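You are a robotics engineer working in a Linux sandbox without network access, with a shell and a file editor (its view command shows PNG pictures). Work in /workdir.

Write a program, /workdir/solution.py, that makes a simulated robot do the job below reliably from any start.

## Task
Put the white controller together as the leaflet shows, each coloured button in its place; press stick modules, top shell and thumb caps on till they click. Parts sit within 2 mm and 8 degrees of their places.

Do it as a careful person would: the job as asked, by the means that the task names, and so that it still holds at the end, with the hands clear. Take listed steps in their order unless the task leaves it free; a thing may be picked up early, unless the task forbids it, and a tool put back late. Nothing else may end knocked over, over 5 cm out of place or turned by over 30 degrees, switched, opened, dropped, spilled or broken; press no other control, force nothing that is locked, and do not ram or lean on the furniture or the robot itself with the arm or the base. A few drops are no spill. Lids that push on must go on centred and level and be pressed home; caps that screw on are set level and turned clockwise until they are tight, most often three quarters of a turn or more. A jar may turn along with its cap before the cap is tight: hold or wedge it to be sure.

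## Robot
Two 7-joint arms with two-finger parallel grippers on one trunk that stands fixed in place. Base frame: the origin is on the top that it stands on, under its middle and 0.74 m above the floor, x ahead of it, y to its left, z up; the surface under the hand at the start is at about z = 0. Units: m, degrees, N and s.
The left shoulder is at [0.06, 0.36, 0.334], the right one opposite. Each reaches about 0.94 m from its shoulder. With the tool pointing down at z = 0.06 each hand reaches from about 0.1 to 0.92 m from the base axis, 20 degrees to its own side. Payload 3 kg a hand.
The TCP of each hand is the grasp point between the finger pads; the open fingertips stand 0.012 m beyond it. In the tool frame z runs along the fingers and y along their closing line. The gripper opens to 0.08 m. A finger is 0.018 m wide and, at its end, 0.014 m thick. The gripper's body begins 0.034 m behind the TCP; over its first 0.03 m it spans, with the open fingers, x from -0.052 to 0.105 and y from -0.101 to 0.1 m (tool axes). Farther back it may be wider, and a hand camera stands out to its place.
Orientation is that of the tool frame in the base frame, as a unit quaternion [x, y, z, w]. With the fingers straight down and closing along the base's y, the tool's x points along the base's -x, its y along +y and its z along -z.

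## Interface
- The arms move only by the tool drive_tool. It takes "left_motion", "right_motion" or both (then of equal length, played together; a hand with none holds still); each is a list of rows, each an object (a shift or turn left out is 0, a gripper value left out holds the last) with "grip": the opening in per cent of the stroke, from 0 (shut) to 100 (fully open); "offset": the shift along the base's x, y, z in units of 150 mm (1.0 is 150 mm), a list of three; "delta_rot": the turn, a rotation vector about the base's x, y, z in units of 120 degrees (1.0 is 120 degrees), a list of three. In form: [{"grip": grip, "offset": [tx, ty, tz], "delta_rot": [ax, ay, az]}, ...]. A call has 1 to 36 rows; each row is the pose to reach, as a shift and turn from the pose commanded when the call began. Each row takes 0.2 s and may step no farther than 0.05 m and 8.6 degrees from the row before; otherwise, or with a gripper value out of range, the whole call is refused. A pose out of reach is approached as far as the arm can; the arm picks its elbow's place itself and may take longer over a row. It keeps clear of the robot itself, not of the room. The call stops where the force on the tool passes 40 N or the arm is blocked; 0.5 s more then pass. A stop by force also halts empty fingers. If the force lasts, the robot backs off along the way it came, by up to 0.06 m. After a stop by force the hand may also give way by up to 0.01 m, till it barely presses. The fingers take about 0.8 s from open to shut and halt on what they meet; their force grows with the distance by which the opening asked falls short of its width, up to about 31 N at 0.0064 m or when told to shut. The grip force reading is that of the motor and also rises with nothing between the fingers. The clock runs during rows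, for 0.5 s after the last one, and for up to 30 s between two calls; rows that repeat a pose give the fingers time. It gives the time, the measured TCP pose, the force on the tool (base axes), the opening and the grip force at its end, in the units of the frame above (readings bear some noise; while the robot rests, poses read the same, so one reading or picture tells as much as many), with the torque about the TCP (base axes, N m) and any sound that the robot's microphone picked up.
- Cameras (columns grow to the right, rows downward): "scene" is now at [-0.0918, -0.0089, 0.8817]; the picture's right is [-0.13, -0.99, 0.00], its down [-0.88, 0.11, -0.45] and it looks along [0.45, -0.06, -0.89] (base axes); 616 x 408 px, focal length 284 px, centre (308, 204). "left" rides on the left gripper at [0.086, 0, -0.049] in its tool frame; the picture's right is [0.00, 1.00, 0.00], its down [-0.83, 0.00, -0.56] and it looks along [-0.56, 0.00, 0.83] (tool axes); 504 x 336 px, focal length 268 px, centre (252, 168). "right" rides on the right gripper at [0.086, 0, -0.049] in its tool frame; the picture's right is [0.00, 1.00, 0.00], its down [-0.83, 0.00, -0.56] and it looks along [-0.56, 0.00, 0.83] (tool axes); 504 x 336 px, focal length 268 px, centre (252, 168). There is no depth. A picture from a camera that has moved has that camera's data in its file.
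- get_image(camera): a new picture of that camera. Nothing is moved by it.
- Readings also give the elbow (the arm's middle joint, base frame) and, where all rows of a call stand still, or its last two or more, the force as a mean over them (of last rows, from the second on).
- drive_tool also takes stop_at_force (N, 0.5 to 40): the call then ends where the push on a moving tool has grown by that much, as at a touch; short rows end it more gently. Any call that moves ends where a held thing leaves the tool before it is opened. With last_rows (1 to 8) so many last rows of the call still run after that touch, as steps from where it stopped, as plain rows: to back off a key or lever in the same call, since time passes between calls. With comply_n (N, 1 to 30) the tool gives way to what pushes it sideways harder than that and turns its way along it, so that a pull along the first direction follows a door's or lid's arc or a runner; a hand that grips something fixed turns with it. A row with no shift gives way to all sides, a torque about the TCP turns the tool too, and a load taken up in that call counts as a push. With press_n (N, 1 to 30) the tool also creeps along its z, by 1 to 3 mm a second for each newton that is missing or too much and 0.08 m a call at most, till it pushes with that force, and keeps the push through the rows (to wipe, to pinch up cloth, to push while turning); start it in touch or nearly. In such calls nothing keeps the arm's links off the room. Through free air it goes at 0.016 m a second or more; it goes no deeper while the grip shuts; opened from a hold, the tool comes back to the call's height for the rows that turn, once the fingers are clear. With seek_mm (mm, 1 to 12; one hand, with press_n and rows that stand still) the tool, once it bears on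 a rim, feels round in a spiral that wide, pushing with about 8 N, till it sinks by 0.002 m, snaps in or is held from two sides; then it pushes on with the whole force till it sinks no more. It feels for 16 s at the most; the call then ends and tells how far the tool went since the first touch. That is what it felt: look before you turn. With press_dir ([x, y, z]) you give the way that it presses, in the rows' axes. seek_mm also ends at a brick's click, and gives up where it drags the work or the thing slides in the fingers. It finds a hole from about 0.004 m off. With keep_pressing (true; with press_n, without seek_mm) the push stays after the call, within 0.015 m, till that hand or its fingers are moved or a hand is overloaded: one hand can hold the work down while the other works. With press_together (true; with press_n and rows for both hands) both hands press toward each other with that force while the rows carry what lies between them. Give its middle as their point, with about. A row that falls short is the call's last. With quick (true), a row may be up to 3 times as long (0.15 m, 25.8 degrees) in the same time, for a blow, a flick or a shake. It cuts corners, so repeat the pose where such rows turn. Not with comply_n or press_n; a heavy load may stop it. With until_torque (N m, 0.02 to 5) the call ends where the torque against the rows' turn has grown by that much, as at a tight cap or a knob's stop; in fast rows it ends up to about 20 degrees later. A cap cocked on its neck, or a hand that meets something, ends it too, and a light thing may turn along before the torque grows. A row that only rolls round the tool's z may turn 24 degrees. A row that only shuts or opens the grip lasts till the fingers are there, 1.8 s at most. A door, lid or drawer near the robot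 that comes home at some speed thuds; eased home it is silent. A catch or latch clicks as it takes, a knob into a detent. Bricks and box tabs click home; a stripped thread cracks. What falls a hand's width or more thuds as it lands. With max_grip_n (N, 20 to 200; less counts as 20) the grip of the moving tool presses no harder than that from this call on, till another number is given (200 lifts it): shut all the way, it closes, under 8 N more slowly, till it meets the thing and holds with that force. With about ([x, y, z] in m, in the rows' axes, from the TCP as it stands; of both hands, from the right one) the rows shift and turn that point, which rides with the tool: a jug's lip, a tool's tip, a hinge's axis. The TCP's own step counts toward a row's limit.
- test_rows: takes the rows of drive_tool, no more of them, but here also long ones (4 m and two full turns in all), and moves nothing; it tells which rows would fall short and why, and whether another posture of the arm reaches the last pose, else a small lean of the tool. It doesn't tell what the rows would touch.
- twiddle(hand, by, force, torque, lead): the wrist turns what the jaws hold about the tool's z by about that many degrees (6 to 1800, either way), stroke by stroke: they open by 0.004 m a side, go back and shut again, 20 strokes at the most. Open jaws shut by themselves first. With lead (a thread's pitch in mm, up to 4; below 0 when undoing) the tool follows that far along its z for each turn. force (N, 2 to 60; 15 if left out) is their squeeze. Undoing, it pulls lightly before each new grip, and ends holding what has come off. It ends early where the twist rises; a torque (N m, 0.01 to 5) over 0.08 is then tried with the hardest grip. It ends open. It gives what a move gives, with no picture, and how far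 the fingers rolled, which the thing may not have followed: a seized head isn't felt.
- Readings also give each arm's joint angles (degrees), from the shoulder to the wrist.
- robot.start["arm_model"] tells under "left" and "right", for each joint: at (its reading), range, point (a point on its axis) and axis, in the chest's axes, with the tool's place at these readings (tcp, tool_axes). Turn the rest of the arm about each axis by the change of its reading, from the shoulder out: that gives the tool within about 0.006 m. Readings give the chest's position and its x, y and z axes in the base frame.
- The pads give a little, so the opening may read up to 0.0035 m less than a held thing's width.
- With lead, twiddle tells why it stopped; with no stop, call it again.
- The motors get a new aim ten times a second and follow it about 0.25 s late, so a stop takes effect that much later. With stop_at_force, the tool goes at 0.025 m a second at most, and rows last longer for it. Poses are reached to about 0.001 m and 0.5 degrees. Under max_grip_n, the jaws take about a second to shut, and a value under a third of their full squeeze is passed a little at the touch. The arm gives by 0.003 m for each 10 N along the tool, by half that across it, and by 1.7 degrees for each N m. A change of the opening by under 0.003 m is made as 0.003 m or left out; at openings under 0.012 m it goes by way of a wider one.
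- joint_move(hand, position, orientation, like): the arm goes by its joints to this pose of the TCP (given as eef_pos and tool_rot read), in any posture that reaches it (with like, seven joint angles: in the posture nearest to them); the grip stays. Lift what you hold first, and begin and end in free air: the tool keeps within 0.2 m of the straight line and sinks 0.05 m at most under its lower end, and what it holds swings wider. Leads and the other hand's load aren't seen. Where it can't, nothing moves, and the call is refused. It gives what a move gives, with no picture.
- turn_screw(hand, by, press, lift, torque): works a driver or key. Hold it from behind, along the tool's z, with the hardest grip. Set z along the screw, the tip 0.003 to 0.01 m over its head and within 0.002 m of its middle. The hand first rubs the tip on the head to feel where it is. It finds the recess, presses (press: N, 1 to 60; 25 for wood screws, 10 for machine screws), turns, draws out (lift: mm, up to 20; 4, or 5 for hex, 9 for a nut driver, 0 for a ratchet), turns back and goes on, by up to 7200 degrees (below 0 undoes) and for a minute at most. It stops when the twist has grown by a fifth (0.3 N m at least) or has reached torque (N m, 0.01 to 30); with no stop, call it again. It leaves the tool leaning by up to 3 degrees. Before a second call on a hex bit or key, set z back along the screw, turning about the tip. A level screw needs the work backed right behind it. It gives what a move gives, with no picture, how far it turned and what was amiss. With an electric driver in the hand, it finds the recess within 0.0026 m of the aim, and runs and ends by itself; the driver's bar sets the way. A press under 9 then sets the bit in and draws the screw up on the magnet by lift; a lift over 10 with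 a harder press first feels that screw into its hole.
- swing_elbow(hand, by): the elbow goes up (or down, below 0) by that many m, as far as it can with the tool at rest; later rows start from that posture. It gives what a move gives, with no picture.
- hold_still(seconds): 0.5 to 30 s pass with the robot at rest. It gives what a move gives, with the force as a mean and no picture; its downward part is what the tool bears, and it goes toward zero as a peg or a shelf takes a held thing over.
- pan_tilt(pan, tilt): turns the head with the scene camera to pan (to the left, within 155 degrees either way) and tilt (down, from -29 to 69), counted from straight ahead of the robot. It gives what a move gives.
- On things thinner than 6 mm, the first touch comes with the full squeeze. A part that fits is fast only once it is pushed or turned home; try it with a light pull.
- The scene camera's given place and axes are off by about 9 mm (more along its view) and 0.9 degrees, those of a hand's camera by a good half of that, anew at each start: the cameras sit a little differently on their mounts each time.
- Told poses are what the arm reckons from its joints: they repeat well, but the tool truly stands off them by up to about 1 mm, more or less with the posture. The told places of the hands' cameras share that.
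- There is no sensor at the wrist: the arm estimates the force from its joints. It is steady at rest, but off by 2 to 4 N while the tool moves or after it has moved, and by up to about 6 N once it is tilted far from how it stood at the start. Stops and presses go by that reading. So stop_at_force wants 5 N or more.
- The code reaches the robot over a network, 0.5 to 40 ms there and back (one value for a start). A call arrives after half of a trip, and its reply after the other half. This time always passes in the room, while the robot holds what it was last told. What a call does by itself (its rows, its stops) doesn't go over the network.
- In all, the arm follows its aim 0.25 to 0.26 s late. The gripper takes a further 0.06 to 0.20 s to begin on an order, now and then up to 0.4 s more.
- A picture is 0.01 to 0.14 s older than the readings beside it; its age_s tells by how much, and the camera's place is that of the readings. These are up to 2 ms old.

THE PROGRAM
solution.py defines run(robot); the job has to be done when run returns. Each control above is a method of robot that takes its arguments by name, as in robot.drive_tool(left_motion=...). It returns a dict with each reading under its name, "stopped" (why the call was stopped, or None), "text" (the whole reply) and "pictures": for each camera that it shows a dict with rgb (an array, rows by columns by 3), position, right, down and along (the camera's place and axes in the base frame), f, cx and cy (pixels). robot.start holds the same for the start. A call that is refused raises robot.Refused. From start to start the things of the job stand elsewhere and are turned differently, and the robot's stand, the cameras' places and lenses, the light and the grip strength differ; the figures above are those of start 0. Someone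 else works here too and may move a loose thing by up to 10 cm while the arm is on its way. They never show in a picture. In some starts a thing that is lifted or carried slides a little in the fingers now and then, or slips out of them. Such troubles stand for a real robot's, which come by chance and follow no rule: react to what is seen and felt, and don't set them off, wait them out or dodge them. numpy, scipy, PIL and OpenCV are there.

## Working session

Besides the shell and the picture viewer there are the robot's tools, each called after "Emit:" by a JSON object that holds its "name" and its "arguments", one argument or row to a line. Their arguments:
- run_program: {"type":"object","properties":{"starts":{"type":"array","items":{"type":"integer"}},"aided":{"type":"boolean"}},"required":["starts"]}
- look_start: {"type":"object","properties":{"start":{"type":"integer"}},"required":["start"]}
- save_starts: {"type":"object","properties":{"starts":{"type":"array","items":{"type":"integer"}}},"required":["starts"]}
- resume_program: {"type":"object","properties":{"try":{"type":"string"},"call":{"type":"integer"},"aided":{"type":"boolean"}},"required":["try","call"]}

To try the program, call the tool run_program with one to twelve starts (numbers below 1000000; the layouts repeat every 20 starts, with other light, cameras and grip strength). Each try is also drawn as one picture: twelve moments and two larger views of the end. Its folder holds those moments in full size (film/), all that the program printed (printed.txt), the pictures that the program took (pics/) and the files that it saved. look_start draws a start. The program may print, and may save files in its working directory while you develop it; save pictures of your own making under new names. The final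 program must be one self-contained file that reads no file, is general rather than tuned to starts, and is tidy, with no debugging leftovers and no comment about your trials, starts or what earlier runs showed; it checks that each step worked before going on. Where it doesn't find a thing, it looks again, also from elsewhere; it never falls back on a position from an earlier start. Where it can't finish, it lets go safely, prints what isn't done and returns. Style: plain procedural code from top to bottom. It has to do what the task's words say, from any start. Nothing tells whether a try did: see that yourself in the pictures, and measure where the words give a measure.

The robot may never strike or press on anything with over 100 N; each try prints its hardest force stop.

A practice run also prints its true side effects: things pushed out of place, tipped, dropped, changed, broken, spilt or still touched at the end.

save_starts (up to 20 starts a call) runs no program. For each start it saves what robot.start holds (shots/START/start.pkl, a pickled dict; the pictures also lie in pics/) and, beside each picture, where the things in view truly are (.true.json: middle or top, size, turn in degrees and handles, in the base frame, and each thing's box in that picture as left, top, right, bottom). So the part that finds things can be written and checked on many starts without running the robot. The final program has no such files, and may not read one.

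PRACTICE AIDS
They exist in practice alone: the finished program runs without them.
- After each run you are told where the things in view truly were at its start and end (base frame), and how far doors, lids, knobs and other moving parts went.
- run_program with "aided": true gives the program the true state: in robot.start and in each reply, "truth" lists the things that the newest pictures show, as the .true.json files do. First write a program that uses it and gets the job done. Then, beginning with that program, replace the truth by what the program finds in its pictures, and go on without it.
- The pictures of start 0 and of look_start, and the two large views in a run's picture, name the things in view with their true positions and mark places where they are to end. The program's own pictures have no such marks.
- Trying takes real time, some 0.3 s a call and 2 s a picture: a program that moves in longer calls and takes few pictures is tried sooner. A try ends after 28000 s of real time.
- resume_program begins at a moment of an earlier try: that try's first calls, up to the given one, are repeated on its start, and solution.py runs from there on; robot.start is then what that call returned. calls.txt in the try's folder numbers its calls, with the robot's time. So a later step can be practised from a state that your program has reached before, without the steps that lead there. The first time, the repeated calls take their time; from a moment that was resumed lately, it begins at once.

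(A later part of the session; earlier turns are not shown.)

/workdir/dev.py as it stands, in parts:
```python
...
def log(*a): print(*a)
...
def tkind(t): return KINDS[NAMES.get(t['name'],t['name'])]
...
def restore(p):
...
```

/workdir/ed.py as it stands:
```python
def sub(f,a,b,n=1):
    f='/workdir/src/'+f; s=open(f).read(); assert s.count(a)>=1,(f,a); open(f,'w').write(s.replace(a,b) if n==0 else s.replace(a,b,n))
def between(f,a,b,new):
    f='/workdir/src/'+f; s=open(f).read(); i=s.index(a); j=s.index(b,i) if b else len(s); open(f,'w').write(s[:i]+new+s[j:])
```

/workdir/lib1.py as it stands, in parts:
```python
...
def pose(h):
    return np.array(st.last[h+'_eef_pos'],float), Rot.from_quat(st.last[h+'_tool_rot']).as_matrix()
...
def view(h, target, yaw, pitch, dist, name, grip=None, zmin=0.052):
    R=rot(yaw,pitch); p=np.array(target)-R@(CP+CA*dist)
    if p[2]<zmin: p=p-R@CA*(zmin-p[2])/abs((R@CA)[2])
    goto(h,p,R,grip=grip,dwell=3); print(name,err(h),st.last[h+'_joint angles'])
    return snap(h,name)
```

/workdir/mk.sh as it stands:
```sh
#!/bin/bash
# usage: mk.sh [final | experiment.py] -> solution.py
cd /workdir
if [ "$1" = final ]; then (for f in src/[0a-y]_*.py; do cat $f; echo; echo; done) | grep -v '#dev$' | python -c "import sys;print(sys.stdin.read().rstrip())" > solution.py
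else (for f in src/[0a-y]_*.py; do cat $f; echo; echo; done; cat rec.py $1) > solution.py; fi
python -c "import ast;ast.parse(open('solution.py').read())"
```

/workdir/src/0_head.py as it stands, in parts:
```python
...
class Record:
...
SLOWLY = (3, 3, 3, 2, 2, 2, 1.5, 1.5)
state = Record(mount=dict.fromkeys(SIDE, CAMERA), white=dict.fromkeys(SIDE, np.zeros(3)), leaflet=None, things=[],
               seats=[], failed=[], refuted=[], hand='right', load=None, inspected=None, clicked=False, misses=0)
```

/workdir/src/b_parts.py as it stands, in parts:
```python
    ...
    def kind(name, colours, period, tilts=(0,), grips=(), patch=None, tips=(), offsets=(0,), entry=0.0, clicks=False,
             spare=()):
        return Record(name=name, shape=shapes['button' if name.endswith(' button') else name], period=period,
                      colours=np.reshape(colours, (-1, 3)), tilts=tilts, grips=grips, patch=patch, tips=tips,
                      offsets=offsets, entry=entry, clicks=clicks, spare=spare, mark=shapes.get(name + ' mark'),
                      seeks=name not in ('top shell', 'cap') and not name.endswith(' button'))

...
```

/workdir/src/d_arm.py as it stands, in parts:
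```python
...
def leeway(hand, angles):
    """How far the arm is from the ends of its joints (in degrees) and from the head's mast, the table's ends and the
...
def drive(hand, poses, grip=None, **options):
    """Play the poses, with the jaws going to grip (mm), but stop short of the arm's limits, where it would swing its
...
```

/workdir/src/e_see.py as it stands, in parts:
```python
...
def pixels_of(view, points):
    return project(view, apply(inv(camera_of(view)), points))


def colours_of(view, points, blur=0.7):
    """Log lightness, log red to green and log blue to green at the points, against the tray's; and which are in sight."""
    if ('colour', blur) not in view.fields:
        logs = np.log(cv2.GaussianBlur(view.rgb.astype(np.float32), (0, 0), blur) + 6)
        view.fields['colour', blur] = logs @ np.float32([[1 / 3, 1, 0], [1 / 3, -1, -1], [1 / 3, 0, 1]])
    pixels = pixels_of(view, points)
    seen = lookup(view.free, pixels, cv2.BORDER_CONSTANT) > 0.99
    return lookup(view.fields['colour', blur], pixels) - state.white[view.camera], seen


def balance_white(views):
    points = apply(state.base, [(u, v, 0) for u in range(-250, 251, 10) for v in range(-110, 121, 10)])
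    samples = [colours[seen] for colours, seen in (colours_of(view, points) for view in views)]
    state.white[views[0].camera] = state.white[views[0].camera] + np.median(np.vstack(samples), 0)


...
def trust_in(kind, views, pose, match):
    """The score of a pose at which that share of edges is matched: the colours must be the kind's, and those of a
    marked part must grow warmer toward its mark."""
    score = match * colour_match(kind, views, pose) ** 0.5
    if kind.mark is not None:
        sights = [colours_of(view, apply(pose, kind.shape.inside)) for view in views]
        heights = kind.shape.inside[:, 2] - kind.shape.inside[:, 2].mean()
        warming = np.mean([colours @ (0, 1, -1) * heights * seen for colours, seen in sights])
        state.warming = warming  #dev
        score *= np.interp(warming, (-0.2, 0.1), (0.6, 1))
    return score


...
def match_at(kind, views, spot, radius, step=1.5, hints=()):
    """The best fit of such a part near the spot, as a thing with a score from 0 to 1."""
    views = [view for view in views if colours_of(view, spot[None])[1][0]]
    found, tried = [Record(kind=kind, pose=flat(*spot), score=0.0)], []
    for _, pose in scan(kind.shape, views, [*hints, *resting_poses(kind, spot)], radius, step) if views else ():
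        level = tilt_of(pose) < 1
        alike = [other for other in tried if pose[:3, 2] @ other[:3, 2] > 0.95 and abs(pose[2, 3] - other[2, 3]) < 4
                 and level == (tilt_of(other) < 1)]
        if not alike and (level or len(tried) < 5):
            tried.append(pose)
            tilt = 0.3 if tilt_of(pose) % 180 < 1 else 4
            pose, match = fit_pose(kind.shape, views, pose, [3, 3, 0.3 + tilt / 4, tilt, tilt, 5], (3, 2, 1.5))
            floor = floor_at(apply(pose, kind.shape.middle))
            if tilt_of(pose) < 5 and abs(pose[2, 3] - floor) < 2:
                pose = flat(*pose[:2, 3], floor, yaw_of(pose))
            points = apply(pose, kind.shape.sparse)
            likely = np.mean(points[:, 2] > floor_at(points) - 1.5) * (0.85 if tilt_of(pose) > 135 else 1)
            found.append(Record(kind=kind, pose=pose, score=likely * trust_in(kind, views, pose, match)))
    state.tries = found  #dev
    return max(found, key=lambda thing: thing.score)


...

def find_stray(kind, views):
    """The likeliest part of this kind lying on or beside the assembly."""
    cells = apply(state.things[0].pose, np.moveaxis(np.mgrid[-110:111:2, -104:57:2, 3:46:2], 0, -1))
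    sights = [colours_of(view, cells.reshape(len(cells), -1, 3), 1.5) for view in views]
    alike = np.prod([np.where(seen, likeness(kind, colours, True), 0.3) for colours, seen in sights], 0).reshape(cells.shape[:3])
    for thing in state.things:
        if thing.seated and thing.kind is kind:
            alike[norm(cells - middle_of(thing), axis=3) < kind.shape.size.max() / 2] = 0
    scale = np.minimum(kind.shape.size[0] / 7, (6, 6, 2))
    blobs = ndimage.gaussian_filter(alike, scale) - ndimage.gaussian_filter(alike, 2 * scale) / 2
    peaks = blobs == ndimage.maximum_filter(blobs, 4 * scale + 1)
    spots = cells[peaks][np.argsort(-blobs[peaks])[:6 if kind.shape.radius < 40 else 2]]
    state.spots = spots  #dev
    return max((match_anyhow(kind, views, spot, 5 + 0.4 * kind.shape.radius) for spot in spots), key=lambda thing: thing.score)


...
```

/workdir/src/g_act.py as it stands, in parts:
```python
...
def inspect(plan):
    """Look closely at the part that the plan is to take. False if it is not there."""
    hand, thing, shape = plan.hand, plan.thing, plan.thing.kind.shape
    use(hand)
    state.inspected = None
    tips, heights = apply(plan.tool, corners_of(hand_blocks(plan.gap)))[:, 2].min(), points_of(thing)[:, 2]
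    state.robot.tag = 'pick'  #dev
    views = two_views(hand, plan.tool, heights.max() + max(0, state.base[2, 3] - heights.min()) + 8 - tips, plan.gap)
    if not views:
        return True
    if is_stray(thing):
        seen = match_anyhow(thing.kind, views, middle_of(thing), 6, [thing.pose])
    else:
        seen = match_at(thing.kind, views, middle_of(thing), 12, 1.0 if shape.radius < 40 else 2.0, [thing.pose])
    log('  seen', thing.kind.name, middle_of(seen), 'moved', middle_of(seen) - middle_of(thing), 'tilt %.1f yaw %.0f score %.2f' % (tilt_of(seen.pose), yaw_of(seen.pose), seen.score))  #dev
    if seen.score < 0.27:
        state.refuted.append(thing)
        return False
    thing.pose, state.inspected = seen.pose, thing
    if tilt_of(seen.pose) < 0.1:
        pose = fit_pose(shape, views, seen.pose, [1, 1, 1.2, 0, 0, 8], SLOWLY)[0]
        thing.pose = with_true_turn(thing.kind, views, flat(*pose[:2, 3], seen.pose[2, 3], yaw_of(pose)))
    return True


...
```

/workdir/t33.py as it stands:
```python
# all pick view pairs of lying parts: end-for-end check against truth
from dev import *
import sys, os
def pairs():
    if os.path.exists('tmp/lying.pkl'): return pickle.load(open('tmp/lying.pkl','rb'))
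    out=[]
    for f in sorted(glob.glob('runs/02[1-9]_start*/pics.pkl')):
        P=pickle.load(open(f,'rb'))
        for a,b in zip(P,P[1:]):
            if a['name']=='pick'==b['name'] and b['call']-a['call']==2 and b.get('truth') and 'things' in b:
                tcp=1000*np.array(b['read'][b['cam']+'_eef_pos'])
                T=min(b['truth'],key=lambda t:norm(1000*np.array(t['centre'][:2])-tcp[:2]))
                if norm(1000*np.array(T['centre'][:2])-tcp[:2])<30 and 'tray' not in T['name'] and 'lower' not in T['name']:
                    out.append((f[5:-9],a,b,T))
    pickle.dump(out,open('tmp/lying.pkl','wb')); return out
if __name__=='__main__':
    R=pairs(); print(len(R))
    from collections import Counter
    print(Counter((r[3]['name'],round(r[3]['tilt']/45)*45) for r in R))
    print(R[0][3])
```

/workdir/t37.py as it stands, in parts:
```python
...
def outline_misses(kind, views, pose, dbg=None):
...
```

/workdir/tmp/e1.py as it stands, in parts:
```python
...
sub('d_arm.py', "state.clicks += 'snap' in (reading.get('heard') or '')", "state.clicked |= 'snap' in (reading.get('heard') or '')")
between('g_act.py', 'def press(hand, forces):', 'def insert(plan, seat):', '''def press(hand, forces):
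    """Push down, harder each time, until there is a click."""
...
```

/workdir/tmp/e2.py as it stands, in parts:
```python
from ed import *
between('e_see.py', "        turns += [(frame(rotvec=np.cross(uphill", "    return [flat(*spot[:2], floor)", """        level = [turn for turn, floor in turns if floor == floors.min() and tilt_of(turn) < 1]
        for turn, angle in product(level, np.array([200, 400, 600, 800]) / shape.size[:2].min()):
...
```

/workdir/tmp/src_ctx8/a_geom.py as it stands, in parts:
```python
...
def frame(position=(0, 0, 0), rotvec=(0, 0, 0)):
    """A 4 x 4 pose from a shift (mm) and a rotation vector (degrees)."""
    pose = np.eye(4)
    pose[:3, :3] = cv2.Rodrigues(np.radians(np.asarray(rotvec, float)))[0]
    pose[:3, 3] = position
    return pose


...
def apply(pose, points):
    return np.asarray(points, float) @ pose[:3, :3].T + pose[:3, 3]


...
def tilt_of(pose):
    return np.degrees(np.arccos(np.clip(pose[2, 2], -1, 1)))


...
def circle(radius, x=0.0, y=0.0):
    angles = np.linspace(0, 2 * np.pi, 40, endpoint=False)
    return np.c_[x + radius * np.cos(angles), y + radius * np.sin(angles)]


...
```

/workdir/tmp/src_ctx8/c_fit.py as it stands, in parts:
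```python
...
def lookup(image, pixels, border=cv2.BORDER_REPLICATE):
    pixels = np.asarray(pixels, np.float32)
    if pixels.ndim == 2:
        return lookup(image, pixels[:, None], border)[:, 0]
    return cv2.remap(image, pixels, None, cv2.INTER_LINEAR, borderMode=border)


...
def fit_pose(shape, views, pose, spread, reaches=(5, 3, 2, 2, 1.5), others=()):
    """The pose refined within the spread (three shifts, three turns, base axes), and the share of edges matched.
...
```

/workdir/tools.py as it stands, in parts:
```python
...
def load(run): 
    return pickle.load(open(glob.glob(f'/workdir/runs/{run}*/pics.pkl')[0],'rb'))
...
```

```bash
cd /workdir; python - <<'EOF'
from ed import *
sub('e_see.py','''def find_stray(''','''def outline_misses(kind, view, poses):
    """For each pose, how far the part's outline differs in form from its patch of colour in the view (pixels)."""
    ways = circle(1.0)
    rims = [pixels_of(view, apply(pose, kind.shape.points)) for pose in poses]
    (left, top), (right, bottom) = rims[0].min(0) - 5, rims[0].max(0) + 5
    pixels = np.moveaxis(np.mgrid[left:right:0.25, top:bottom:0.25], 0, -1)
    hue = lookup(colour_field(view), pixels)[..., 1:] @ kind.colours[0, 1:]
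    around = np.median(np.r_[hue[0], hue[-1], hue[:, 0], hue[:, -1]])
    patches = ndimage.label(hue >= 0.8 * around + 0.2 * np.percentile(hue, 85))[0]
    reach = (pixels[patches == np.bincount(patches[patches > 0]).argmax()] @ ways.T).max(0)
    smooth = np.c_[ways, ways ** 2, ways.prod(1)]
    return norm([reach - (rim @ ways.T).max(0) for rim in rims] @ (np.eye(len(ways)) - smooth @ pinv(smooth)), axis=1)


def right_way_round(kind, views, pose):
    """A button's pose or the same end for end, whichever fits better; its ends differ only by a bevel."""
    poses = [pose, pose @ frame((0, 0, kind.shape.size[2]), (180, 0, 0))]
    matches = np.array([fit_pose(kind.shape, views, pose, [1, 1, 1, 2, 2, 2], SLOWLY[4:])[1] for pose in poses])
    odds = matches ** (1 if 45 < tilt_of(pose) < 135 else 2.5) / sum(outline_misses(kind, view, poses) for view in views)
    log('  round %.2f' % np.log(odds[0] / odds[1]), 'tilt %.0f' % tilt_of(pose))  #dev
    return poses[np.argmax(odds * [0.8 if tilt_of(pose) > 135 else 1 for pose in poses])]


def find_stray(''')
between('e_see.py','def colours_of(','def balance_white','''def colour_field(view, blur=0.7):
    """The picture as log lightness, log red to green and log blue to green."""
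    if ('colour', blur) not in view.fields:
        logs = np.log(cv2.GaussianBlur(view.rgb.astype(np.float32), (0, 0), blur) + 6)
        view.fields['colour', blur] = logs @ np.float32([[1 / 3, 1, 0], [1 / 3, -1, -1], [1 / 3, 0, 1]])
    return view.fields['colour', blur]


def colours_of(view, points, blur=0.7):
    """The colours at the points, against the tray's; and which of them are in sight."""
    pixels = pixels_of(view, points)
    seen = lookup(view.free, pixels, cv2.BORDER_CONSTANT) > 0.99
    return lookup(colour_field(view, blur), pixels) - state.white[view.camera], seen


''')
sub('e_see.py','''            found.append(Record(kind=kind, pose=pose, score=likely''','''            likely *= 0.92 if any(pose[:3, 2] @ hint[:3, 2] < -0.5 for hint in hints) else 1
            found.append(Record(kind=kind, pose=pose, score=likely''')
sub('g_act.py','''    thing.pose, state.inspected = seen.pose, thing
''','''    if thing.kind.name.endswith(' button'):
        seen.pose = right_way_round(thing.kind, views, seen.pose)
    thing.pose, state.inspected = seen.pose, thing
''')
sub('e_see.py','''        state.warming = warming  #dev
''','')
EOF
cat > t39.py <<'EOF'
from t33 import *
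import dev
R=[r for r in pairs() if r[3]['name'].endswith(' button')]; F=pickle.load(open('tmp/bfit.pkl','rb'))
dev.log=lambda *a:out.append(a[0][8:])
for i,(run,a,b,T) in enumerate(R):
    out=[]; V=[restore(a),restore(b)]; p=right_way_round(tkind(T),V,F[i][0])
    if p is not F[i][0] or float(out[0])<0.1: print(i,run,b['call'],T['tilt'],round(tilt_of(F[i][0])),out,'FLIP' if p is not F[i][0] else '','%.2f'%F[i][1])
EOF
python t39.py; ./lg.sh 029 18 "DROP direction" | grep -v "^  way\|  found \(cap\|top\|.*button\|module\|board\)\|assembly" | head -24 | cut -c1-150;  python v.py 029 1.25 18:571,573,578,582,588,590,617,619,621
```

```text
75 028_start13 861 0 0 ['-0.05']  0.76
85 028_start17 803 0 0 ['0.02']  0.50
87 028_start17 876 0 177 ['-0.19'] FLIP 0.43
89 028_start17 946 90 88 ['-0.15'] FLIP 0.39
107 028_start5 346 90 85 ['-0.55'] FLIP 0.46
123 029_start10 979 90 89 ['-0.06'] FLIP 0.53
131 029_start10 1199 90 92 ['-0.24'] FLIP 0.62
133 029_start10 1239 90 91 ['-0.23'] FLIP 0.62
146 029_start19 526 90 88 ['-0.45'] FLIP 0.73
161 029_start7 752 0 0 ['-0.26'] FLIP 0.60
166 029_start8 459 0 0 ['0.09']  0.80
171 029_start9 852 90 83 ['0.03']  0.29
  DROP direction pad 25 20
  LOST
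  carrier board 0.66 [ 0.1  -0.92  0.32] -0.66
  stray direction pad [232.2   82.96  10.67] tilt 76 score 0.38
  found direction pad [232.2   82.96  10.67] tilt 76 score 0.38
  NO PLAN
  carrier board 0.48 [ 0.28 -0.13 -0.15] 0.22
  stray direction pad [251.96  84.2   19.  ] tilt 147 score 0.28
  stray direction pad [252.29  79.86  19.35] tilt 154 score 0.28
  stray direction pad [246.66  71.46  20.07] tilt 120 score 0.33
  found direction pad [325.59 248.4   18.61] tilt 90 score 0.22
  in place motor 0.40 0.91 [-0.    1.43  0.12] 2.6
  in place motor 0.48 0.82 [0.14 0.03 0.36] 2.1
  plan top shell left move [369.49 210.44  23.34  -0.    13.     0.   -89.58] 68
  seen top shell [347.03 210.44  15.77] moved [0.04 0.16 0.  ] tilt 0.0 yaw -90 score 0.75
  plan top shell left move [369.55 210.49  23.34  -0.    13.     0.   -89.76] 68
  taken 0.67 [ 0.28 -0.02 -0.05] gap 57.6
  put down [ 326.65 -149.01   23.6    -0.     13.      0.    -90.  ] tilt 8.537736462515939e-07
  held 0.66 [ 0.04 -0.02 -0.01] [0.04 0.05 0.03]
  plan direction pad left move [326.32 248.21  22.12   0.    26.     0.   -14.61] 34
  seen direction pad [335.93 248.18  17.12] moved [10.33 -0.22 -1.5 ] tilt 91.0 yaw 0 score 0.09
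  carrier board 0.68 [-0.14 -0.59  0.3 ] -0.59
  stray direction pad [253.31  81.2   19.37] tilt 155 score 0.36
  found direction pad [253.31  81.2   19.37] tilt 155 score 0.36
```

View /workdir/tmp/v.png

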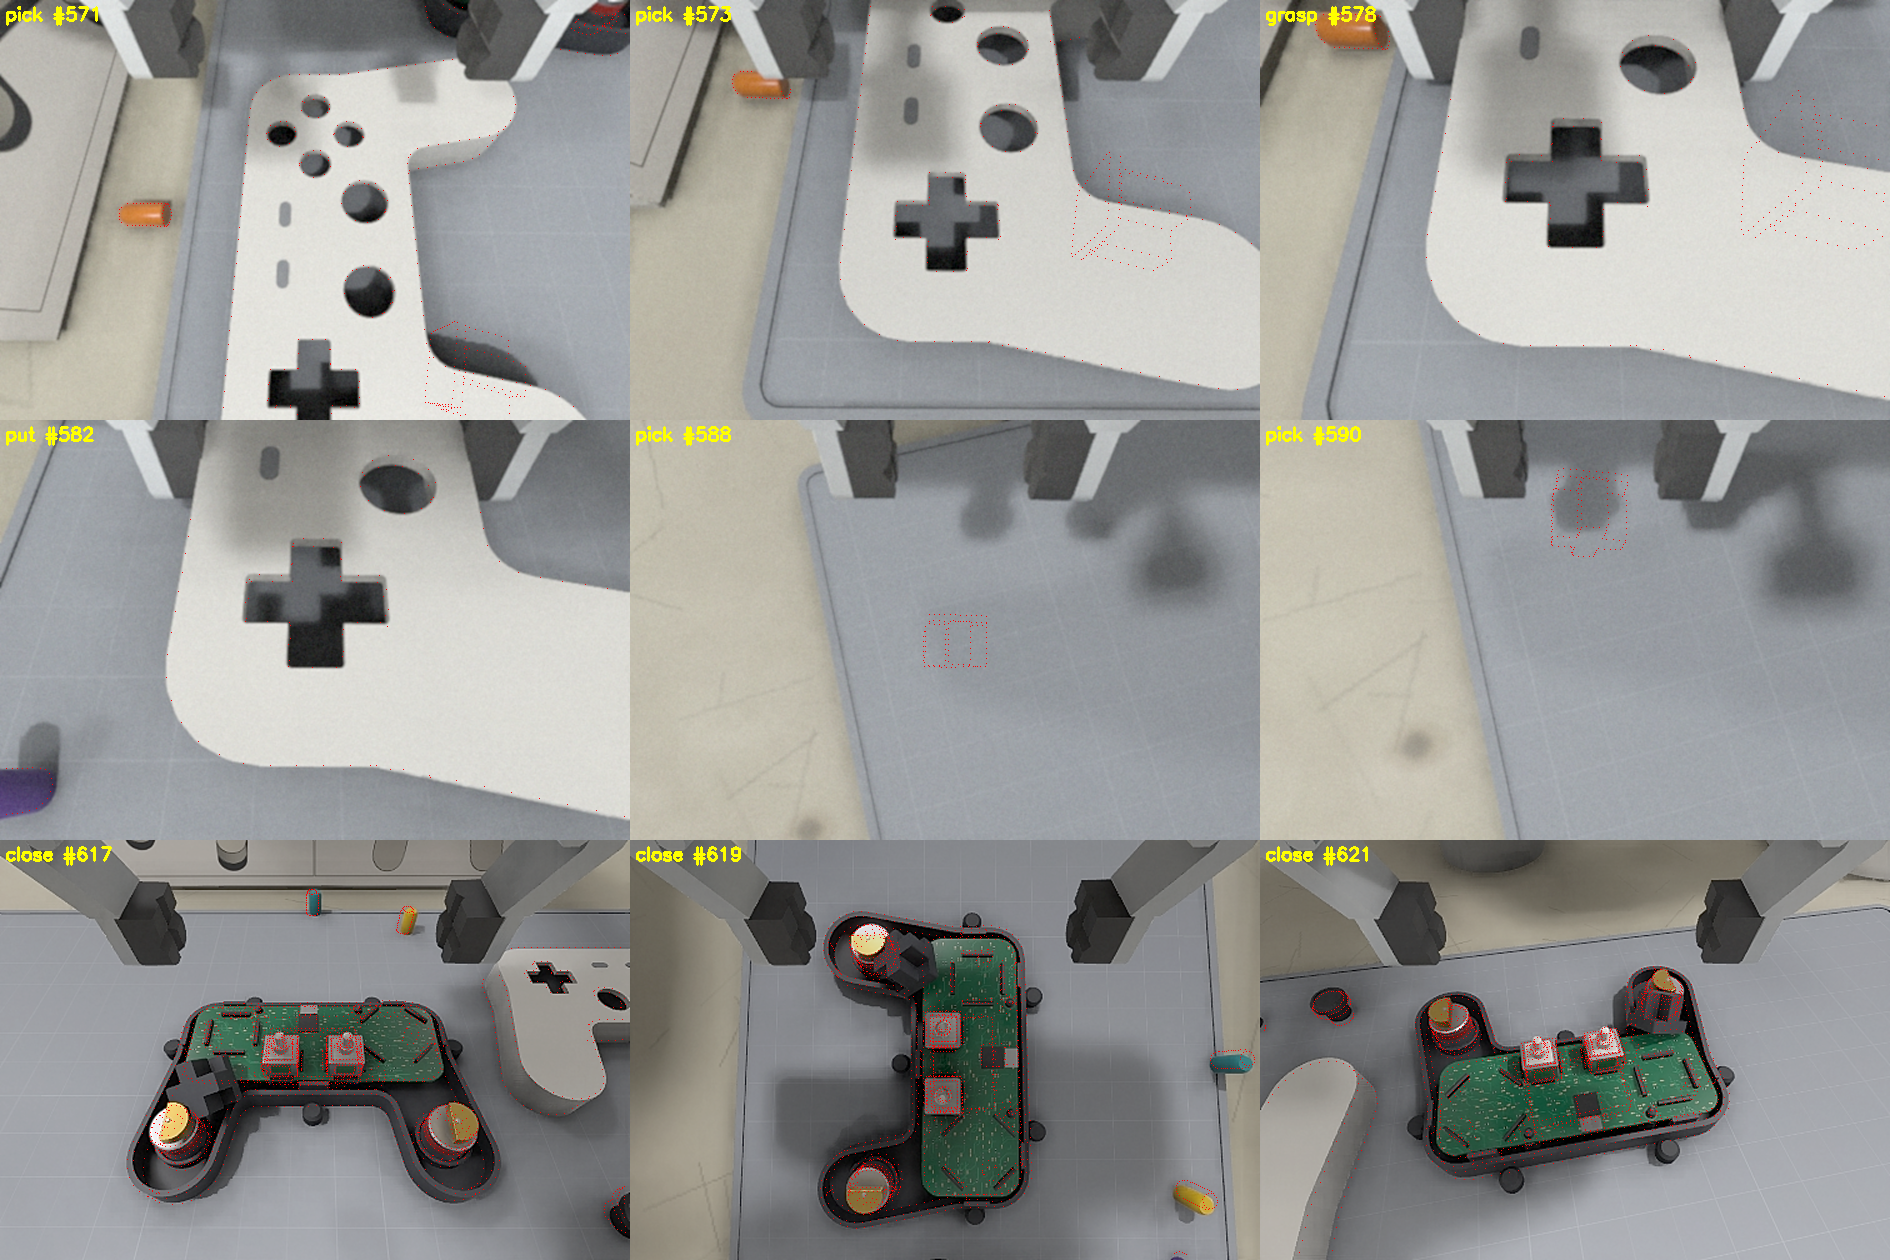

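```bash
cd /workdir
./mk.sh
```

```text
(no output)
```

Emit:
{"name": "run_program", "arguments": {
  "starts": [59,47,43,55,56,58,57,44,46,50,53,45],
  "aided": true
}}

```text
start 59: the program ran to its end; ended at 1030 s after 627 calls; force stops 0; side effects: none; picture: runs/031_start59/film.png
truly, at the start (base frame, m): controller battery middle [0.407, 0.097, 0.011], turned 164.0 degrees; controller board middle [0.209, 0.186, 0.011], turned -87.0 degrees; button pad middle [0.283, -0.279, 0.003], turned -17.0 degrees; direction pad middle [0.18, -0.196, 0.016], turned -102.0 degrees; top shell middle [0.347, 0.21, 0.016], turned -90.0 degrees; controller leaflet middle [0.567, 0.013, 0.133], turned -90.0 degrees; work tray middle [0.295, 0.03, 0.008], turned -90.0 degrees; lower shell middle [0.266, 0.03, 0.017], turned -90.0 degrees; seal tester lid middle [0.9, -0.291, 0.282], turned to -0.0 degrees (shut 0.0, open 100.0); seal tester middle [0.9, -0.296, 0.197], turned -180.0 degrees; phone middle [0.9, 0.0, 0.145], turned 87.0 degrees
truly, at the end (base frame, m): button pad middle [0.292, -0.011, 0.026], turned -1.0 degrees; teal button middle [0.293, 0.001, 0.033], turned 179.0 degrees; direction pad middle [0.293, 0.072, 0.032], turned -90.0 degrees; stick module middle [0.276, 0.016, 0.034], turned -90.0 degrees; stick module middle [0.276, 0.046, 0.034], turned -90.0 degrees; top shell middle [0.266, 0.03, 0.029], turned -91.0 degrees; thumb cap middle [0.276, 0.046, 0.046], turned -94.0 degrees; thumb cap middle [0.276, 0.016, 0.046], turned -64.0 degrees; seal tester lid middle [0.9, -0.291, 0.282], turned to -0.0 degrees (shut 0.0, open 100.0); seal tester middle [0.9, -0.296, 0.197], turned -180.0 degrees; controller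 leaflet middle [0.567, 0.013, 0.133], turned -90.0 degrees
truly, parts that move: seal tester lid turns from 0 (shut) to 100 (open) degrees: -0 at the start, -0 to -0 on the way, -0 at the end

start 47: the program ran to its end; ended at 669 s after 464 calls; force stops 0; side effects: none; picture: runs/031_start47/film.png
truly, at the start (base frame, m): controller battery middle [0.373, -0.112, 0.011], turned -90.0 degrees; controller board middle [0.267, 0.191, 0.011], turned 52.0 degrees; button pad middle [0.399, -0.208, 0.01], turned -157.0 degrees; direction pad middle [0.308, -0.251, 0.013], turned 114.0 degrees; top shell middle [0.398, 0.21, 0.016], turned -90.0 degrees; controller leaflet middle [0.615, -0.006, 0.133], turned -88.0 degrees; seal tester lid middle [0.95, -0.291, 0.282], turned to -0.0 degrees (shut 0.0, open 100.0); seal tester middle [0.95, -0.296, 0.197], turned -180.0 degrees; phone middle [0.95, 0.0, 0.145], turned 87.0 degrees; work tray middle [0.345, 0.03, 0.008], turned -90.0 degrees; lower shell middle [0.316, 0.03, 0.017], turned -90.0 degrees
truly, at the end (base frame, m): controller board middle [0.338, 0.03, 0.022], turned -90.0 degrees; teal button middle [0.342, 0.0, 0.033], turned -8.0 degrees; direction pad middle [0.341, 0.071, 0.032], turned 90.0 degrees; stick module middle [0.325, 0.045, 0.034], turned -90.0 degrees; stick module middle [0.325, 0.015, 0.034], turned -90.0 degrees; top shell middle [0.315, 0.03, 0.029], turned -90.0 degrees; thumb cap middle [0.325, 0.045, 0.046], turned -177.0 degrees; thumb cap middle [0.325, 0.015, 0.046], turned -75.0 degrees; seal tester lid middle [0.95, -0.291, 0.282], turned to -0.0 degrees (shut 0.0, open 100.0); seal tester middle [0.95, -0.296, 0.197], turned -180.0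 degrees; controller leaflet middle [0.615, -0.006, 0.133], turned -88.0 degrees
truly, parts that move: seal tester lid turns from 0 (shut) to 100 (open) degrees: -0 at the start, -0 to -0 on the way, -0 at the end

start 43: the program ran to its end; ended at 677 s after 461 calls; force stops 0; side effects: none; picture: runs/031_start43/film.png
truly, at the start (base frame, m): rumble motor middle [0.454, 0.008, 0.019], turned -156.0 degrees; controller battery middle [0.39, -0.149, 0.011], turned 25.0 degrees; controller board middle [0.295, 0.221, 0.011], turned -78.0 degrees; button pad middle [0.281, -0.248, 0.008], turned -35.0 degrees; teal button middle [0.463, 0.084, 0.016], turned 140.0 degrees; direction pad middle [0.457, -0.272, 0.009], turned 82.0 degrees; top shell middle [0.398, 0.21, 0.016], turned -90.0 degrees; seal tester power switch middle [0.855, -0.156, 0.198], turned to -12.0 degrees (shut -12.0, open 12.0); controller leaflet middle [0.599, 0.065, 0.133], turned -92.0 degrees; seal tester lid middle [0.95, -0.291, 0.282], turned to -0.0 degrees (shut 0.0, open 100.0); seal tester middle [0.95, -0.296, 0.197], turned -180.0 degrees
truly, at the end (base frame, m): button pad middle [0.341, -0.011, 0.026], turned -90.0 degrees; teal button middle [0.341, 0.001, 0.033], turned 127.0 degrees; direction pad middle [0.341, 0.072, 0.032], turned 90.0 degrees; stick module middle [0.325, 0.045, 0.034], turned -90.0 degrees; stick module middle [0.325, 0.015, 0.034], turned -90.0 degrees; top shell middle [0.315, 0.03, 0.029], turned -89.0 degrees; thumb cap middle [0.325, 0.045, 0.046], turned -89.0 degrees; thumb cap middle [0.325, 0.015, 0.046], turned -106.0 degrees; seal tester lid middle [0.95, -0.291, 0.282], turned to -0.0 degrees (shut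 0.0, open 100.0); seal tester middle [0.95, -0.296, 0.197], turned -180.0 degrees
truly, parts that move: seal tester power switch turns from -12 (shut) to 12 (open) degrees: -12 at the start, -12 to -12 on the way, -12 at the end; seal tester lid turns from 0 (shut) to 100 (open) degrees: -0 at the start, -0 to -0 on the way, -0 at the end

start 55: the program ran to its end; ended at 870 s after 549 calls; force stops 1, the hardest at 40 N; side effects: none; picture: runs/031_start55/film.png
truly, at the start (base frame, m): rumble motor middle [0.395, 0.025, 0.019], turned 106.0 degrees; rumble motor middle [0.441, -0.096, 0.019], turned 33.0 degrees; controller battery middle [0.423, 0.082, 0.011], turned -136.0 degrees; controller board middle [0.296, 0.232, 0.011], turned -81.0 degrees; button pad middle [0.236, -0.208, 0.01], turned 77.0 degrees; orange button middle [0.484, 0.015, 0.005], turned -92.0 degrees; direction pad middle [0.437, -0.3, 0.009], turned 66.0 degrees; stick module middle [0.328, -0.087, 0.015], turned 63.0 degrees; stick module middle [0.313, -0.15, 0.018], turned -90.0 degrees; top shell middle [0.397, 0.21, 0.016], turned -90.0 degrees; thumb cap middle [0.257, -0.1, 0.014], turned -90.0 degrees; thumb cap middle [0.27, -0.141, 0.014], turned -96.0 degrees; controller leaflet middle [0.614, 0.026, 0.133], turned -90.0 degrees; seal tester power switch middle [0.855, -0.155, 0.198], turned to -12.0 degrees (shut -12.0, open 12.0); work tray middle [0.345, 0.03, 0.008], turned -90.0 degrees; lower shell middle [0.316, 0.03, 0.017], turned -90.0 degrees
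truly, at the end (base frame, m): controller board middle [0.339, 0.03, 0.022], turned -90.0 degrees; teal button middle [0.343, 0.0, 0.033], turned -146.0 degrees; direction pad middle [0.343, 0.072, 0.032], turned 90.0 degrees; stick module middle [0.326, 0.015, 0.034], turned 89.0 degrees; stick module middle [0.326, 0.045, 0.034], turned -90.0 degrees; top shell middle [0.316, 0.03, 0.029], turned -90.0 degrees; thumb cap middle [0.326, 0.045, 0.046], turned -89.0 degrees; thumb cap middle [0.326, 0.015, 0.046], turned -4.0 degrees; seal tester lid middle [0.95, -0.291, 0.282], turned to -0.0 degrees (shut 0.0, open 100.0); seal tester middle [0.95, -0.296, 0.197], turned -180.0 degrees
truly, parts that move: seal tester power switch turns from -12 (shut) to 12 (open) degrees: -12 at the start, -12 to -12 on the way, -12 at the end; seal tester lid turns from 0 (shut) to 100 (open) degrees: -0 at the start, -0 to -0 on the way, -0 at the end

start 56: the program ran to its end; ended at 842 s after 523 calls; force stops 1, the hardest at 40 N; side effects: none; picture: runs/031_start56/film.png
truly, at the start (base frame, m): rumble motor middle [0.491, 0.096, 0.01], turned -89.0 degrees; rumble motor middle [0.394, 0.078, 0.019], turned -74.0 degrees; controller battery middle [0.444, -0.039, 0.011], turned 64.0 degrees; controller board middle [0.273, 0.21, 0.011], turned -90.0 degrees; button pad middle [0.478, -0.196, 0.01], turned -1.0 degrees; direction pad middle [0.442, -0.309, 0.009], turned 57.0 degrees; stick module middle [0.313, -0.1, 0.018], turned -90.0 degrees; stick module middle [0.313, -0.15, 0.018], turned -90.0 degrees; top shell middle [0.397, 0.21, 0.016], turned -90.0 degrees; thumb cap middle [0.257, -0.1, 0.014], turned -90.0 degrees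; thumb cap middle [0.278, -0.149, 0.014], turned 73.0 degrees; controller leaflet middle [0.618, 0.061, 0.133], turned -88.0 degrees; seal tester power switch middle [0.855, -0.155, 0.198], turned to -12.0 degrees (shut -12.0, open 12.0); work tray middle [0.345, 0.03, 0.008], turned -90.0 degrees; lower shell middle [0.316, 0.03, 0.017], turned -90.0 degrees; seal tester middle [0.95, -0.296, 0.197], turned -180.0 degrees
truly, at the end (base frame, m): teal button middle [0.342, 0.0, 0.033], turned 6.0 degrees; direction pad middle [0.343, 0.072, 0.032], turned 90.0 degrees; stick module middle [0.326, 0.045, 0.034], turned -90.0 degrees; stick module middle [0.326, 0.015, 0.034], turned -1.0 degrees; top shell middle [0.316, 0.03, 0.029], turned -90.0 degrees; thumb cap middle [0.326, 0.045, 0.046], turned -87.0 degrees; thumb cap middle [0.326, 0.015, 0.046], turned 91.0 degrees; seal tester lid middle [0.95, -0.291, 0.282], turned to -0.0 degrees (shut 0.0, open 100.0); seal tester middle [0.95, -0.296, 0.197], turned -180.0 degrees
truly, parts that move: seal tester power switch turns from -12 (shut) to 12 (open) degrees: -12 at the start, -12 to -12 on the way, -12 at the end; seal tester lid turns from 0 (shut) to 100 (open) degrees: -0 at the start, -0 to -0 on the way, -0 at the end

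start 58: the program ran to its end; ended at 2073 s after 1080 calls; force stops 1, the hardest at 40 N; side effects: none; picture: runs/031_start58/film.png
truly, at the start (base frame, m): rumble motor middle [0.412, -0.118, 0.019], turned 38.0 degrees; controller battery middle [0.334, -0.114, 0.011], turned 164.0 degrees; controller board middle [0.233, 0.214, 0.011], turned 109.0 degrees; button pad middle [0.397, -0.23, 0.01], turned -100.0 degrees; yellow button middle [0.399, -0.038, 0.016], turned 48.0 degrees; teal button middle [0.422, 0.029, 0.016], turned 174.0 degrees; direction pad middle [0.276, -0.245, 0.015], turned 52.0 degrees; top shell middle [0.348, 0.21, 0.016], turned -90.0 degrees; controller leaflet middle [0.56, 0.03, 0.133], turned -90.0 degrees; work tray middle [0.295, 0.03, 0.008], turned -90.0 degrees; lower shell middle [0.266, 0.03, 0.017], turned -90.0 degrees
truly, at the end (base frame, m): controller board middle [0.289, 0.031, 0.022], turned -90.0 degrees; teal button middle [0.293, 0.001, 0.033], turned -95.0 degrees; direction pad middle [0.293, 0.072, 0.032], turned 90.0 degrees; stick module middle [0.276, 0.016, 0.034], turned -91.0 degrees; stick module middle [0.276, 0.046, 0.034], turned -90.0 degrees; top shell middle [0.266, 0.03, 0.029], turned -90.0 degrees; thumb cap middle [0.276, 0.046, 0.046], turned -93.0 degrees; thumb cap middle [0.276, 0.016, 0.046], turned -66.0 degrees; seal tester lid middle [0.9, -0.291, 0.282], turned to -0.0 degrees (shut 0.0, open 100.0); seal tester middle [0.9, -0.296, 0.197], turned -180.0 degrees
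truly, parts that move: seal tester lid turns from 0 (shut) to 100 (open) degrees: -0 at the start, -0 to -0 on the way, -0 at the end

start 57: the program ran to its end; ended at 798 s after 515 calls; force stops 0; side effects: none; picture: runs/031_start57/film.png
truly, at the start (base frame, m): rumble motor middle [0.471, -0.123, 0.019], turned 59.0 degrees; controller battery middle [0.406, -0.128, 0.011], turned 171.0 degrees; controller board middle [0.259, 0.192, 0.011], turned 23.0 degrees; button pad middle [0.348, -0.282, 0.003], turned 71.0 degrees; purple button middle [0.484, -0.045, 0.005], turned -89.0 degrees; direction pad middle [0.448, -0.219, 0.016], turned -13.0 degrees; top shell middle [0.398, 0.21, 0.016], turned -90.0 degrees; controller leaflet middle [0.604, 0.023, 0.133], turned -88.0 degrees; work tray middle [0.345, 0.03, 0.008], turned -90.0 degrees; lower shell middle [0.316, 0.03, 0.017], turned -90.0 degrees; seal tester lid middle [0.95, -0.291, 0.282], turned to -0.0 degrees (shut 0.0, open 100.0); seal tester middle [0.95, -0.296, 0.197], turned -180.0 degrees; phone middle [0.95, 0.0, 0.145], turned 87.0 degrees
truly, at the end (base frame, m): controller board middle [0.339, 0.03, 0.022], turned -90.0 degrees; button pad middle [0.343, -0.012, 0.026], turned 90.0 degrees; teal button middle [0.343, 0.001, 0.033], turned 161.0 degrees; direction pad middle [0.342, 0.072, 0.032], turned 0.0 degrees; stick module middle [0.326, 0.045, 0.034], turned -90.0 degrees; stick module middle [0.326, 0.015, 0.034], turned -90.0 degrees; top shell middle [0.316, 0.03, 0.029], turned -89.0 degrees; thumb cap middle [0.326, 0.045, 0.046], turned -69.0 degrees; thumb cap middle [0.326, 0.015, 0.046], turned -75.0 degrees; seal tester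 lid middle [0.95, -0.291, 0.282], turned to -0.0 degrees (shut 0.0, open 100.0); seal tester middle [0.95, -0.296, 0.197], turned -180.0 degrees; controller leaflet middle [0.604, 0.023, 0.133], turned -88.0 degrees
truly, parts that move: seal tester lid turns from 0 (shut) to 100 (open) degrees: -0 at the start, -0 to -0 on the way, -0 at the end

start 44: the program ran to its end; ended at 794 s after 517 calls; force stops 0; side effects: none; picture: runs/031_start44/film.png
truly, at the start (base frame, m): rumble motor middle [0.499, -0.018, 0.01], turned -98.0 degrees; rumble motor middle [0.439, -0.007, 0.019], turned -163.0 degrees; controller battery middle [0.393, -0.096, 0.011], turned -36.0 degrees; controller board middle [0.259, 0.149, 0.011], turned -3.0 degrees; button pad middle [0.362, -0.225, 0.01], turned 28.0 degrees; direction pad middle [0.485, -0.192, 0.013], turned 178.0 degrees; stick module middle [0.319, -0.076, 0.015], turned -169.0 degrees; top shell middle [0.398, 0.21, 0.016], turned -90.0 degrees; controller leaflet middle [0.608, 0.016, 0.133], turned -90.0 degrees; seal tester lid middle [0.95, -0.291, 0.282], turned to -0.0 degrees (shut 0.0, open 100.0); seal tester middle [0.95, -0.296, 0.197], turned -180.0 degrees
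truly, at the end (base frame, m): controller board middle [0.339, 0.03, 0.022], turned -90.0 degrees; teal button middle [0.343, 0.0, 0.033], turned -172.0 degrees; direction pad middle [0.343, 0.071, 0.032], turned 90.0 degrees; stick module middle [0.326, 0.045, 0.034], turned 90.0 degrees; stick module middle [0.326, 0.015, 0.034], turned -1.0 degrees; top shell middle [0.316, 0.03, 0.029], turned -90.0 degrees; thumb cap middle [0.326, 0.045, 0.046], turned 76.0 degrees; thumb cap middle [0.326, 0.015, 0.046], turned 100.0 degrees; seal tester lid middle [0.95, -0.291, 0.282], turned to -0.0 degrees (shut 0.0, open 100.0); seal tester middle [0.95, -0.296, 0.197], turned -180.0 degrees; controller leaflet middle [0.608, 0.016, 0.133], turned -90.0 degrees
truly, parts that move: seal tester lid turns from 0 (shut) to 100 (open) degrees: -0 at the start, -0 to -0 on the way, -0 at the end

start 46: the program ran to its end; ended at 901 s after 585 calls; force stops 0; side effects: none; picture: runs/031_start46/film.png
truly, at the start (base frame, m): rumble motor middle [0.426, 0.088, 0.019], turned 107.0 degrees; rumble motor middle [0.504, -0.017, 0.01], turned -94.0 degrees; controller battery middle [0.373, -0.112, 0.011], turned -90.0 degrees; controller board middle [0.273, 0.21, 0.011], turned -90.0 degrees; button pad middle [0.222, -0.289, 0.003], turned -150.0 degrees; yellow button middle [0.489, 0.229, 0.009], turned -21.0 degrees; purple button middle [0.467, -0.07, 0.016], turned -123.0 degrees; direction pad middle [0.163, -0.251, 0.009], turned 176.0 degrees; top shell middle [0.398, 0.21, 0.016], turned -90.0 degrees; controller leaflet middle [0.616, -0.014, 0.133], turned -91.0 degrees; seal tester power switch middle [0.855, -0.156, 0.198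], turned to -12.0 degrees (shut -12.0, open 12.0); seal tester lid middle [0.95, -0.291, 0.282], turned to -0.0 degrees (shut 0.0, open 100.0); seal tester middle [0.95, -0.296, 0.197], turned -180.0 degrees; phone middle [0.95, 0.0, 0.145], turned 87.0 degrees; work tray middle [0.345, 0.03, 0.008], turned -90.0 degrees; lower shell middle [0.316, 0.03, 0.017], turned -90.0 degrees
truly, at the end (base frame, m): controller board middle [0.339, 0.03, 0.022], turned -91.0 degrees; teal button middle [0.342, 0.0, 0.033], turned -155.0 degrees; direction pad middle [0.343, 0.072, 0.032], turned 179.0 degrees; stick module middle [0.326, 0.045, 0.034], turned -1.0 degrees; stick module middle [0.325, 0.015, 0.034], turned -2.0 degrees; top shell middle [0.316, 0.03, 0.029], turned -91.0 degrees; thumb cap middle [0.326, 0.045, 0.046], turned -94.0 degrees; thumb cap middle [0.325, 0.015, 0.046], turned -72.0 degrees; seal tester lid middle [0.95, -0.291, 0.282], turned to -0.0 degrees (shut 0.0, open 100.0); seal tester middle [0.95, -0.296, 0.197], turned -180.0 degrees; controller leaflet middle [0.616, -0.014, 0.133], turned -91.0 degrees
truly, parts that move: seal tester power switch turns from -12 (shut) to 12 (open) degrees: -12 at the start, -12 to -12 on the way, -12 at the end; seal tester lid turns from 0 (shut) to 100 (open) degrees: -0 at the start, -0 to -0 on the way, -0 at the end

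start 50: the program ran to its end; ended at 895 s after 587 calls; force stops 0; side effects: none; picture: runs/031_start50/film.png
truly, at the start (base frame, m): rumble motor middle [0.47, -0.041, 0.019], turned 1.0 degrees; rumble motor middle [0.498, 0.015, 0.01], turned 88.0 degrees; controller battery middle [0.409, -0.15, 0.011], turned -118.0 degrees; controller board middle [0.262, 0.212, 0.011], turned 78.0 degrees; button pad middle [0.449, -0.279, 0.003], turned -110.0 degrees; yellow button middle [0.46, 0.078, 0.016], turned -139.0 degrees; purple button middle [0.468, 0.208, 0.016], turned -37.0 degrees; direction pad middle [0.374, -0.324, 0.009], turned 89.0 degrees; stick module middle [0.313, -0.1, 0.018], turned -90.0 degrees; top shell middle [0.398, 0.21, 0.016], turned -90.0 degrees; controller leaflet middle [0.621, 0.038, 0.133], turned -91.0 degrees; work tray middle [0.345, 0.03, 0.008], turned -90.0 degrees; lower shell middle [0.316, 0.03, 0.017], turned -90.0 degrees; seal tester lid middle [0.95, -0.291, 0.282], turned to -0.0 degrees (shut 0.0, open 100.0); seal tester middle [0.95, -0.296, 0.197], turned -180.0 degrees
truly, at the end (base frame, m): controller board middle [0.339, 0.029, 0.022], turned -90.0 degrees; teal button middle [0.343, 0.0, 0.033], turned -136.0 degrees; direction pad middle [0.343, 0.072, 0.032], turned 90.0 degrees; stick module middle [0.326, 0.045, 0.034], turned -90.0 degrees; stick module middle [0.326, 0.015, 0.034], turned 90.0 degrees; top shell middle [0.316, 0.029, 0.029], turned -90.0 degrees; thumb cap middle [0.326, 0.045, 0.046], turned -91.0 degrees; thumb cap middle [0.326, 0.015, 0.046], turned 68.0 degrees; seal tester lid middle [0.95, -0.291, 0.282], turned to -0.0 degrees (shut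 0.0, open 100.0); seal tester middle [0.95, -0.296, 0.197], turned -180.0 degrees
truly, parts that move: seal tester lid turns from 0 (shut) to 100 (open) degrees: -0 at the start, -0 to -0 on the way, -0 at the end

start 53: the program ran to its end; ended at 816 s after 521 calls; force stops 1, the hardest at 40 N; side effects: none; picture: runs/031_start53/film.png
truly, at the start (base frame, m): rumble motor middle [0.503, -0.123, 0.01], turned -93.0 degrees; rumble motor middle [0.439, -0.095, 0.019], turned -27.0 degrees; controller battery middle [0.373, -0.112, 0.011], turned -90.0 degrees; controller board middle [0.255, 0.217, 0.011], turned -171.0 degrees; button pad middle [0.471, -0.231, 0.01], turned -79.0 degrees; yellow button middle [0.464, -0.029, 0.016], turned 2.0 degrees; orange button middle [0.461, 0.104, 0.016], turned -11.0 degrees; direction pad middle [0.343, -0.211, 0.016], turned 86.0 degrees; top shell middle [0.397, 0.21, 0.016], turned -90.0 degrees; controller leaflet middle [0.621, 0.035, 0.133], turned -90.0 degrees; work tray middle [0.345, 0.03, 0.008], turned -90.0 degrees; lower shell middle [0.316, 0.03, 0.017], turned -90.0 degrees; seal tester lid middle [0.95, -0.291, 0.282], turned to -0.0 degrees (shut 0.0, open 100.0); seal tester middle [0.95, -0.296, 0.197], turned -180.0 degrees; phone middle [0.95, 0.0, 0.145], turned 87.0 degrees
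truly, at the end (base frame, m): controller board middle [0.339, 0.03, 0.022], turned -91.0 degrees; button pad middle [0.342, -0.012, 0.026], turned -92.0 degrees; teal button middle [0.342, 0.0, 0.033], turned -38.0 degrees; direction pad middle [0.343, 0.071, 0.032], turned 89.0 degrees; stick module middle [0.325, 0.045, 0.034], turned -91.0 degrees; stick module middle [0.325, 0.015, 0.034], turned 89.0 degrees; top shell middle [0.316, 0.03, 0.029], turned -91.0 degrees; thumb cap middle [0.325, 0.045, 0.046], turned -97.0 degrees; thumb cap middle [0.325, 0.015, 0.046], turned -82.0 degrees; seal tester lid middle [0.95, -0.291, 0.282], turned to -0.0 degrees (shut 0.0, open 100.0); seal tester middle [0.95, -0.296, 0.197], turned -180.0 degrees
truly, parts that move: seal tester lid turns from 0 (shut) to 100 (open) degrees: -0 at the start, -0 to -0 on the way, -0 at the end

start 45: the program ran to its end; ended at 814 s after 558 calls; force stops 0; side effects: none; picture: runs/031_start45/film.png
truly, at the start (base frame, m): rumble motor middle [0.488, -0.027, 0.012], turned -112.0 degrees; rumble motor middle [0.473, 0.055, 0.019], turned -139.0 degrees; controller battery middle [0.373, -0.112, 0.011], turned -90.0 degrees; controller board middle [0.273, 0.21, 0.011], turned -90.0 degrees; button pad middle [0.279, -0.212, 0.01], turned 123.0 degrees; purple button middle [0.437, 0.007, 0.016], turned -87.0 degrees; orange button middle [0.457, -0.123, 0.016], turned -77.0 degrees; direction pad middle [0.3, -0.321, 0.009], turned -3.0 degrees; stick module middle [0.313, -0.1, 0.018], turned -90.0 degrees; stick module middle [0.289, -0.137, 0.015], turned 136.0 degrees; top shell middle [0.397, 0.21, 0.016], turned -90.0 degrees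; controller leaflet middle [0.618, 0.034, 0.133], turned -89.0 degrees; work tray middle [0.345, 0.03, 0.008], turned -90.0 degrees; lower shell middle [0.316, 0.03, 0.017], turned -90.0 degrees; seal tester lid middle [0.95, -0.291, 0.282], turned to -0.0 degrees (shut 0.0, open 100.0)
truly, at the end (base frame, m): controller board middle [0.338, 0.03, 0.022], turned -91.0 degrees; button pad middle [0.342, -0.011, 0.026], turned 90.0 degrees; teal button middle [0.341, 0.001, 0.033], turned 9.0 degrees; direction pad middle [0.342, 0.072, 0.032], turned 89.0 degrees; stick module middle [0.325, 0.046, 0.034], turned -91.0 degrees; stick module middle [0.325, 0.016, 0.034], turned -91.0 degrees; top shell middle [0.315, 0.031, 0.029], turned -91.0 degrees; thumb cap middle [0.325, 0.046, 0.046], turned -80.0 degrees; thumb cap middle [0.325, 0.016, 0.046], turned -90.0 degrees; seal tester lid middle [0.95, -0.291, 0.282], turned to -0.0 degrees (shut 0.0, open 100.0); seal tester middle [0.95, -0.296, 0.197], turned -180.0 degrees
truly, parts that move: seal tester lid turns from 0 (shut) to 100 (open) degrees: -0 at the start, -0 to -0 on the way, -0 at the end
```

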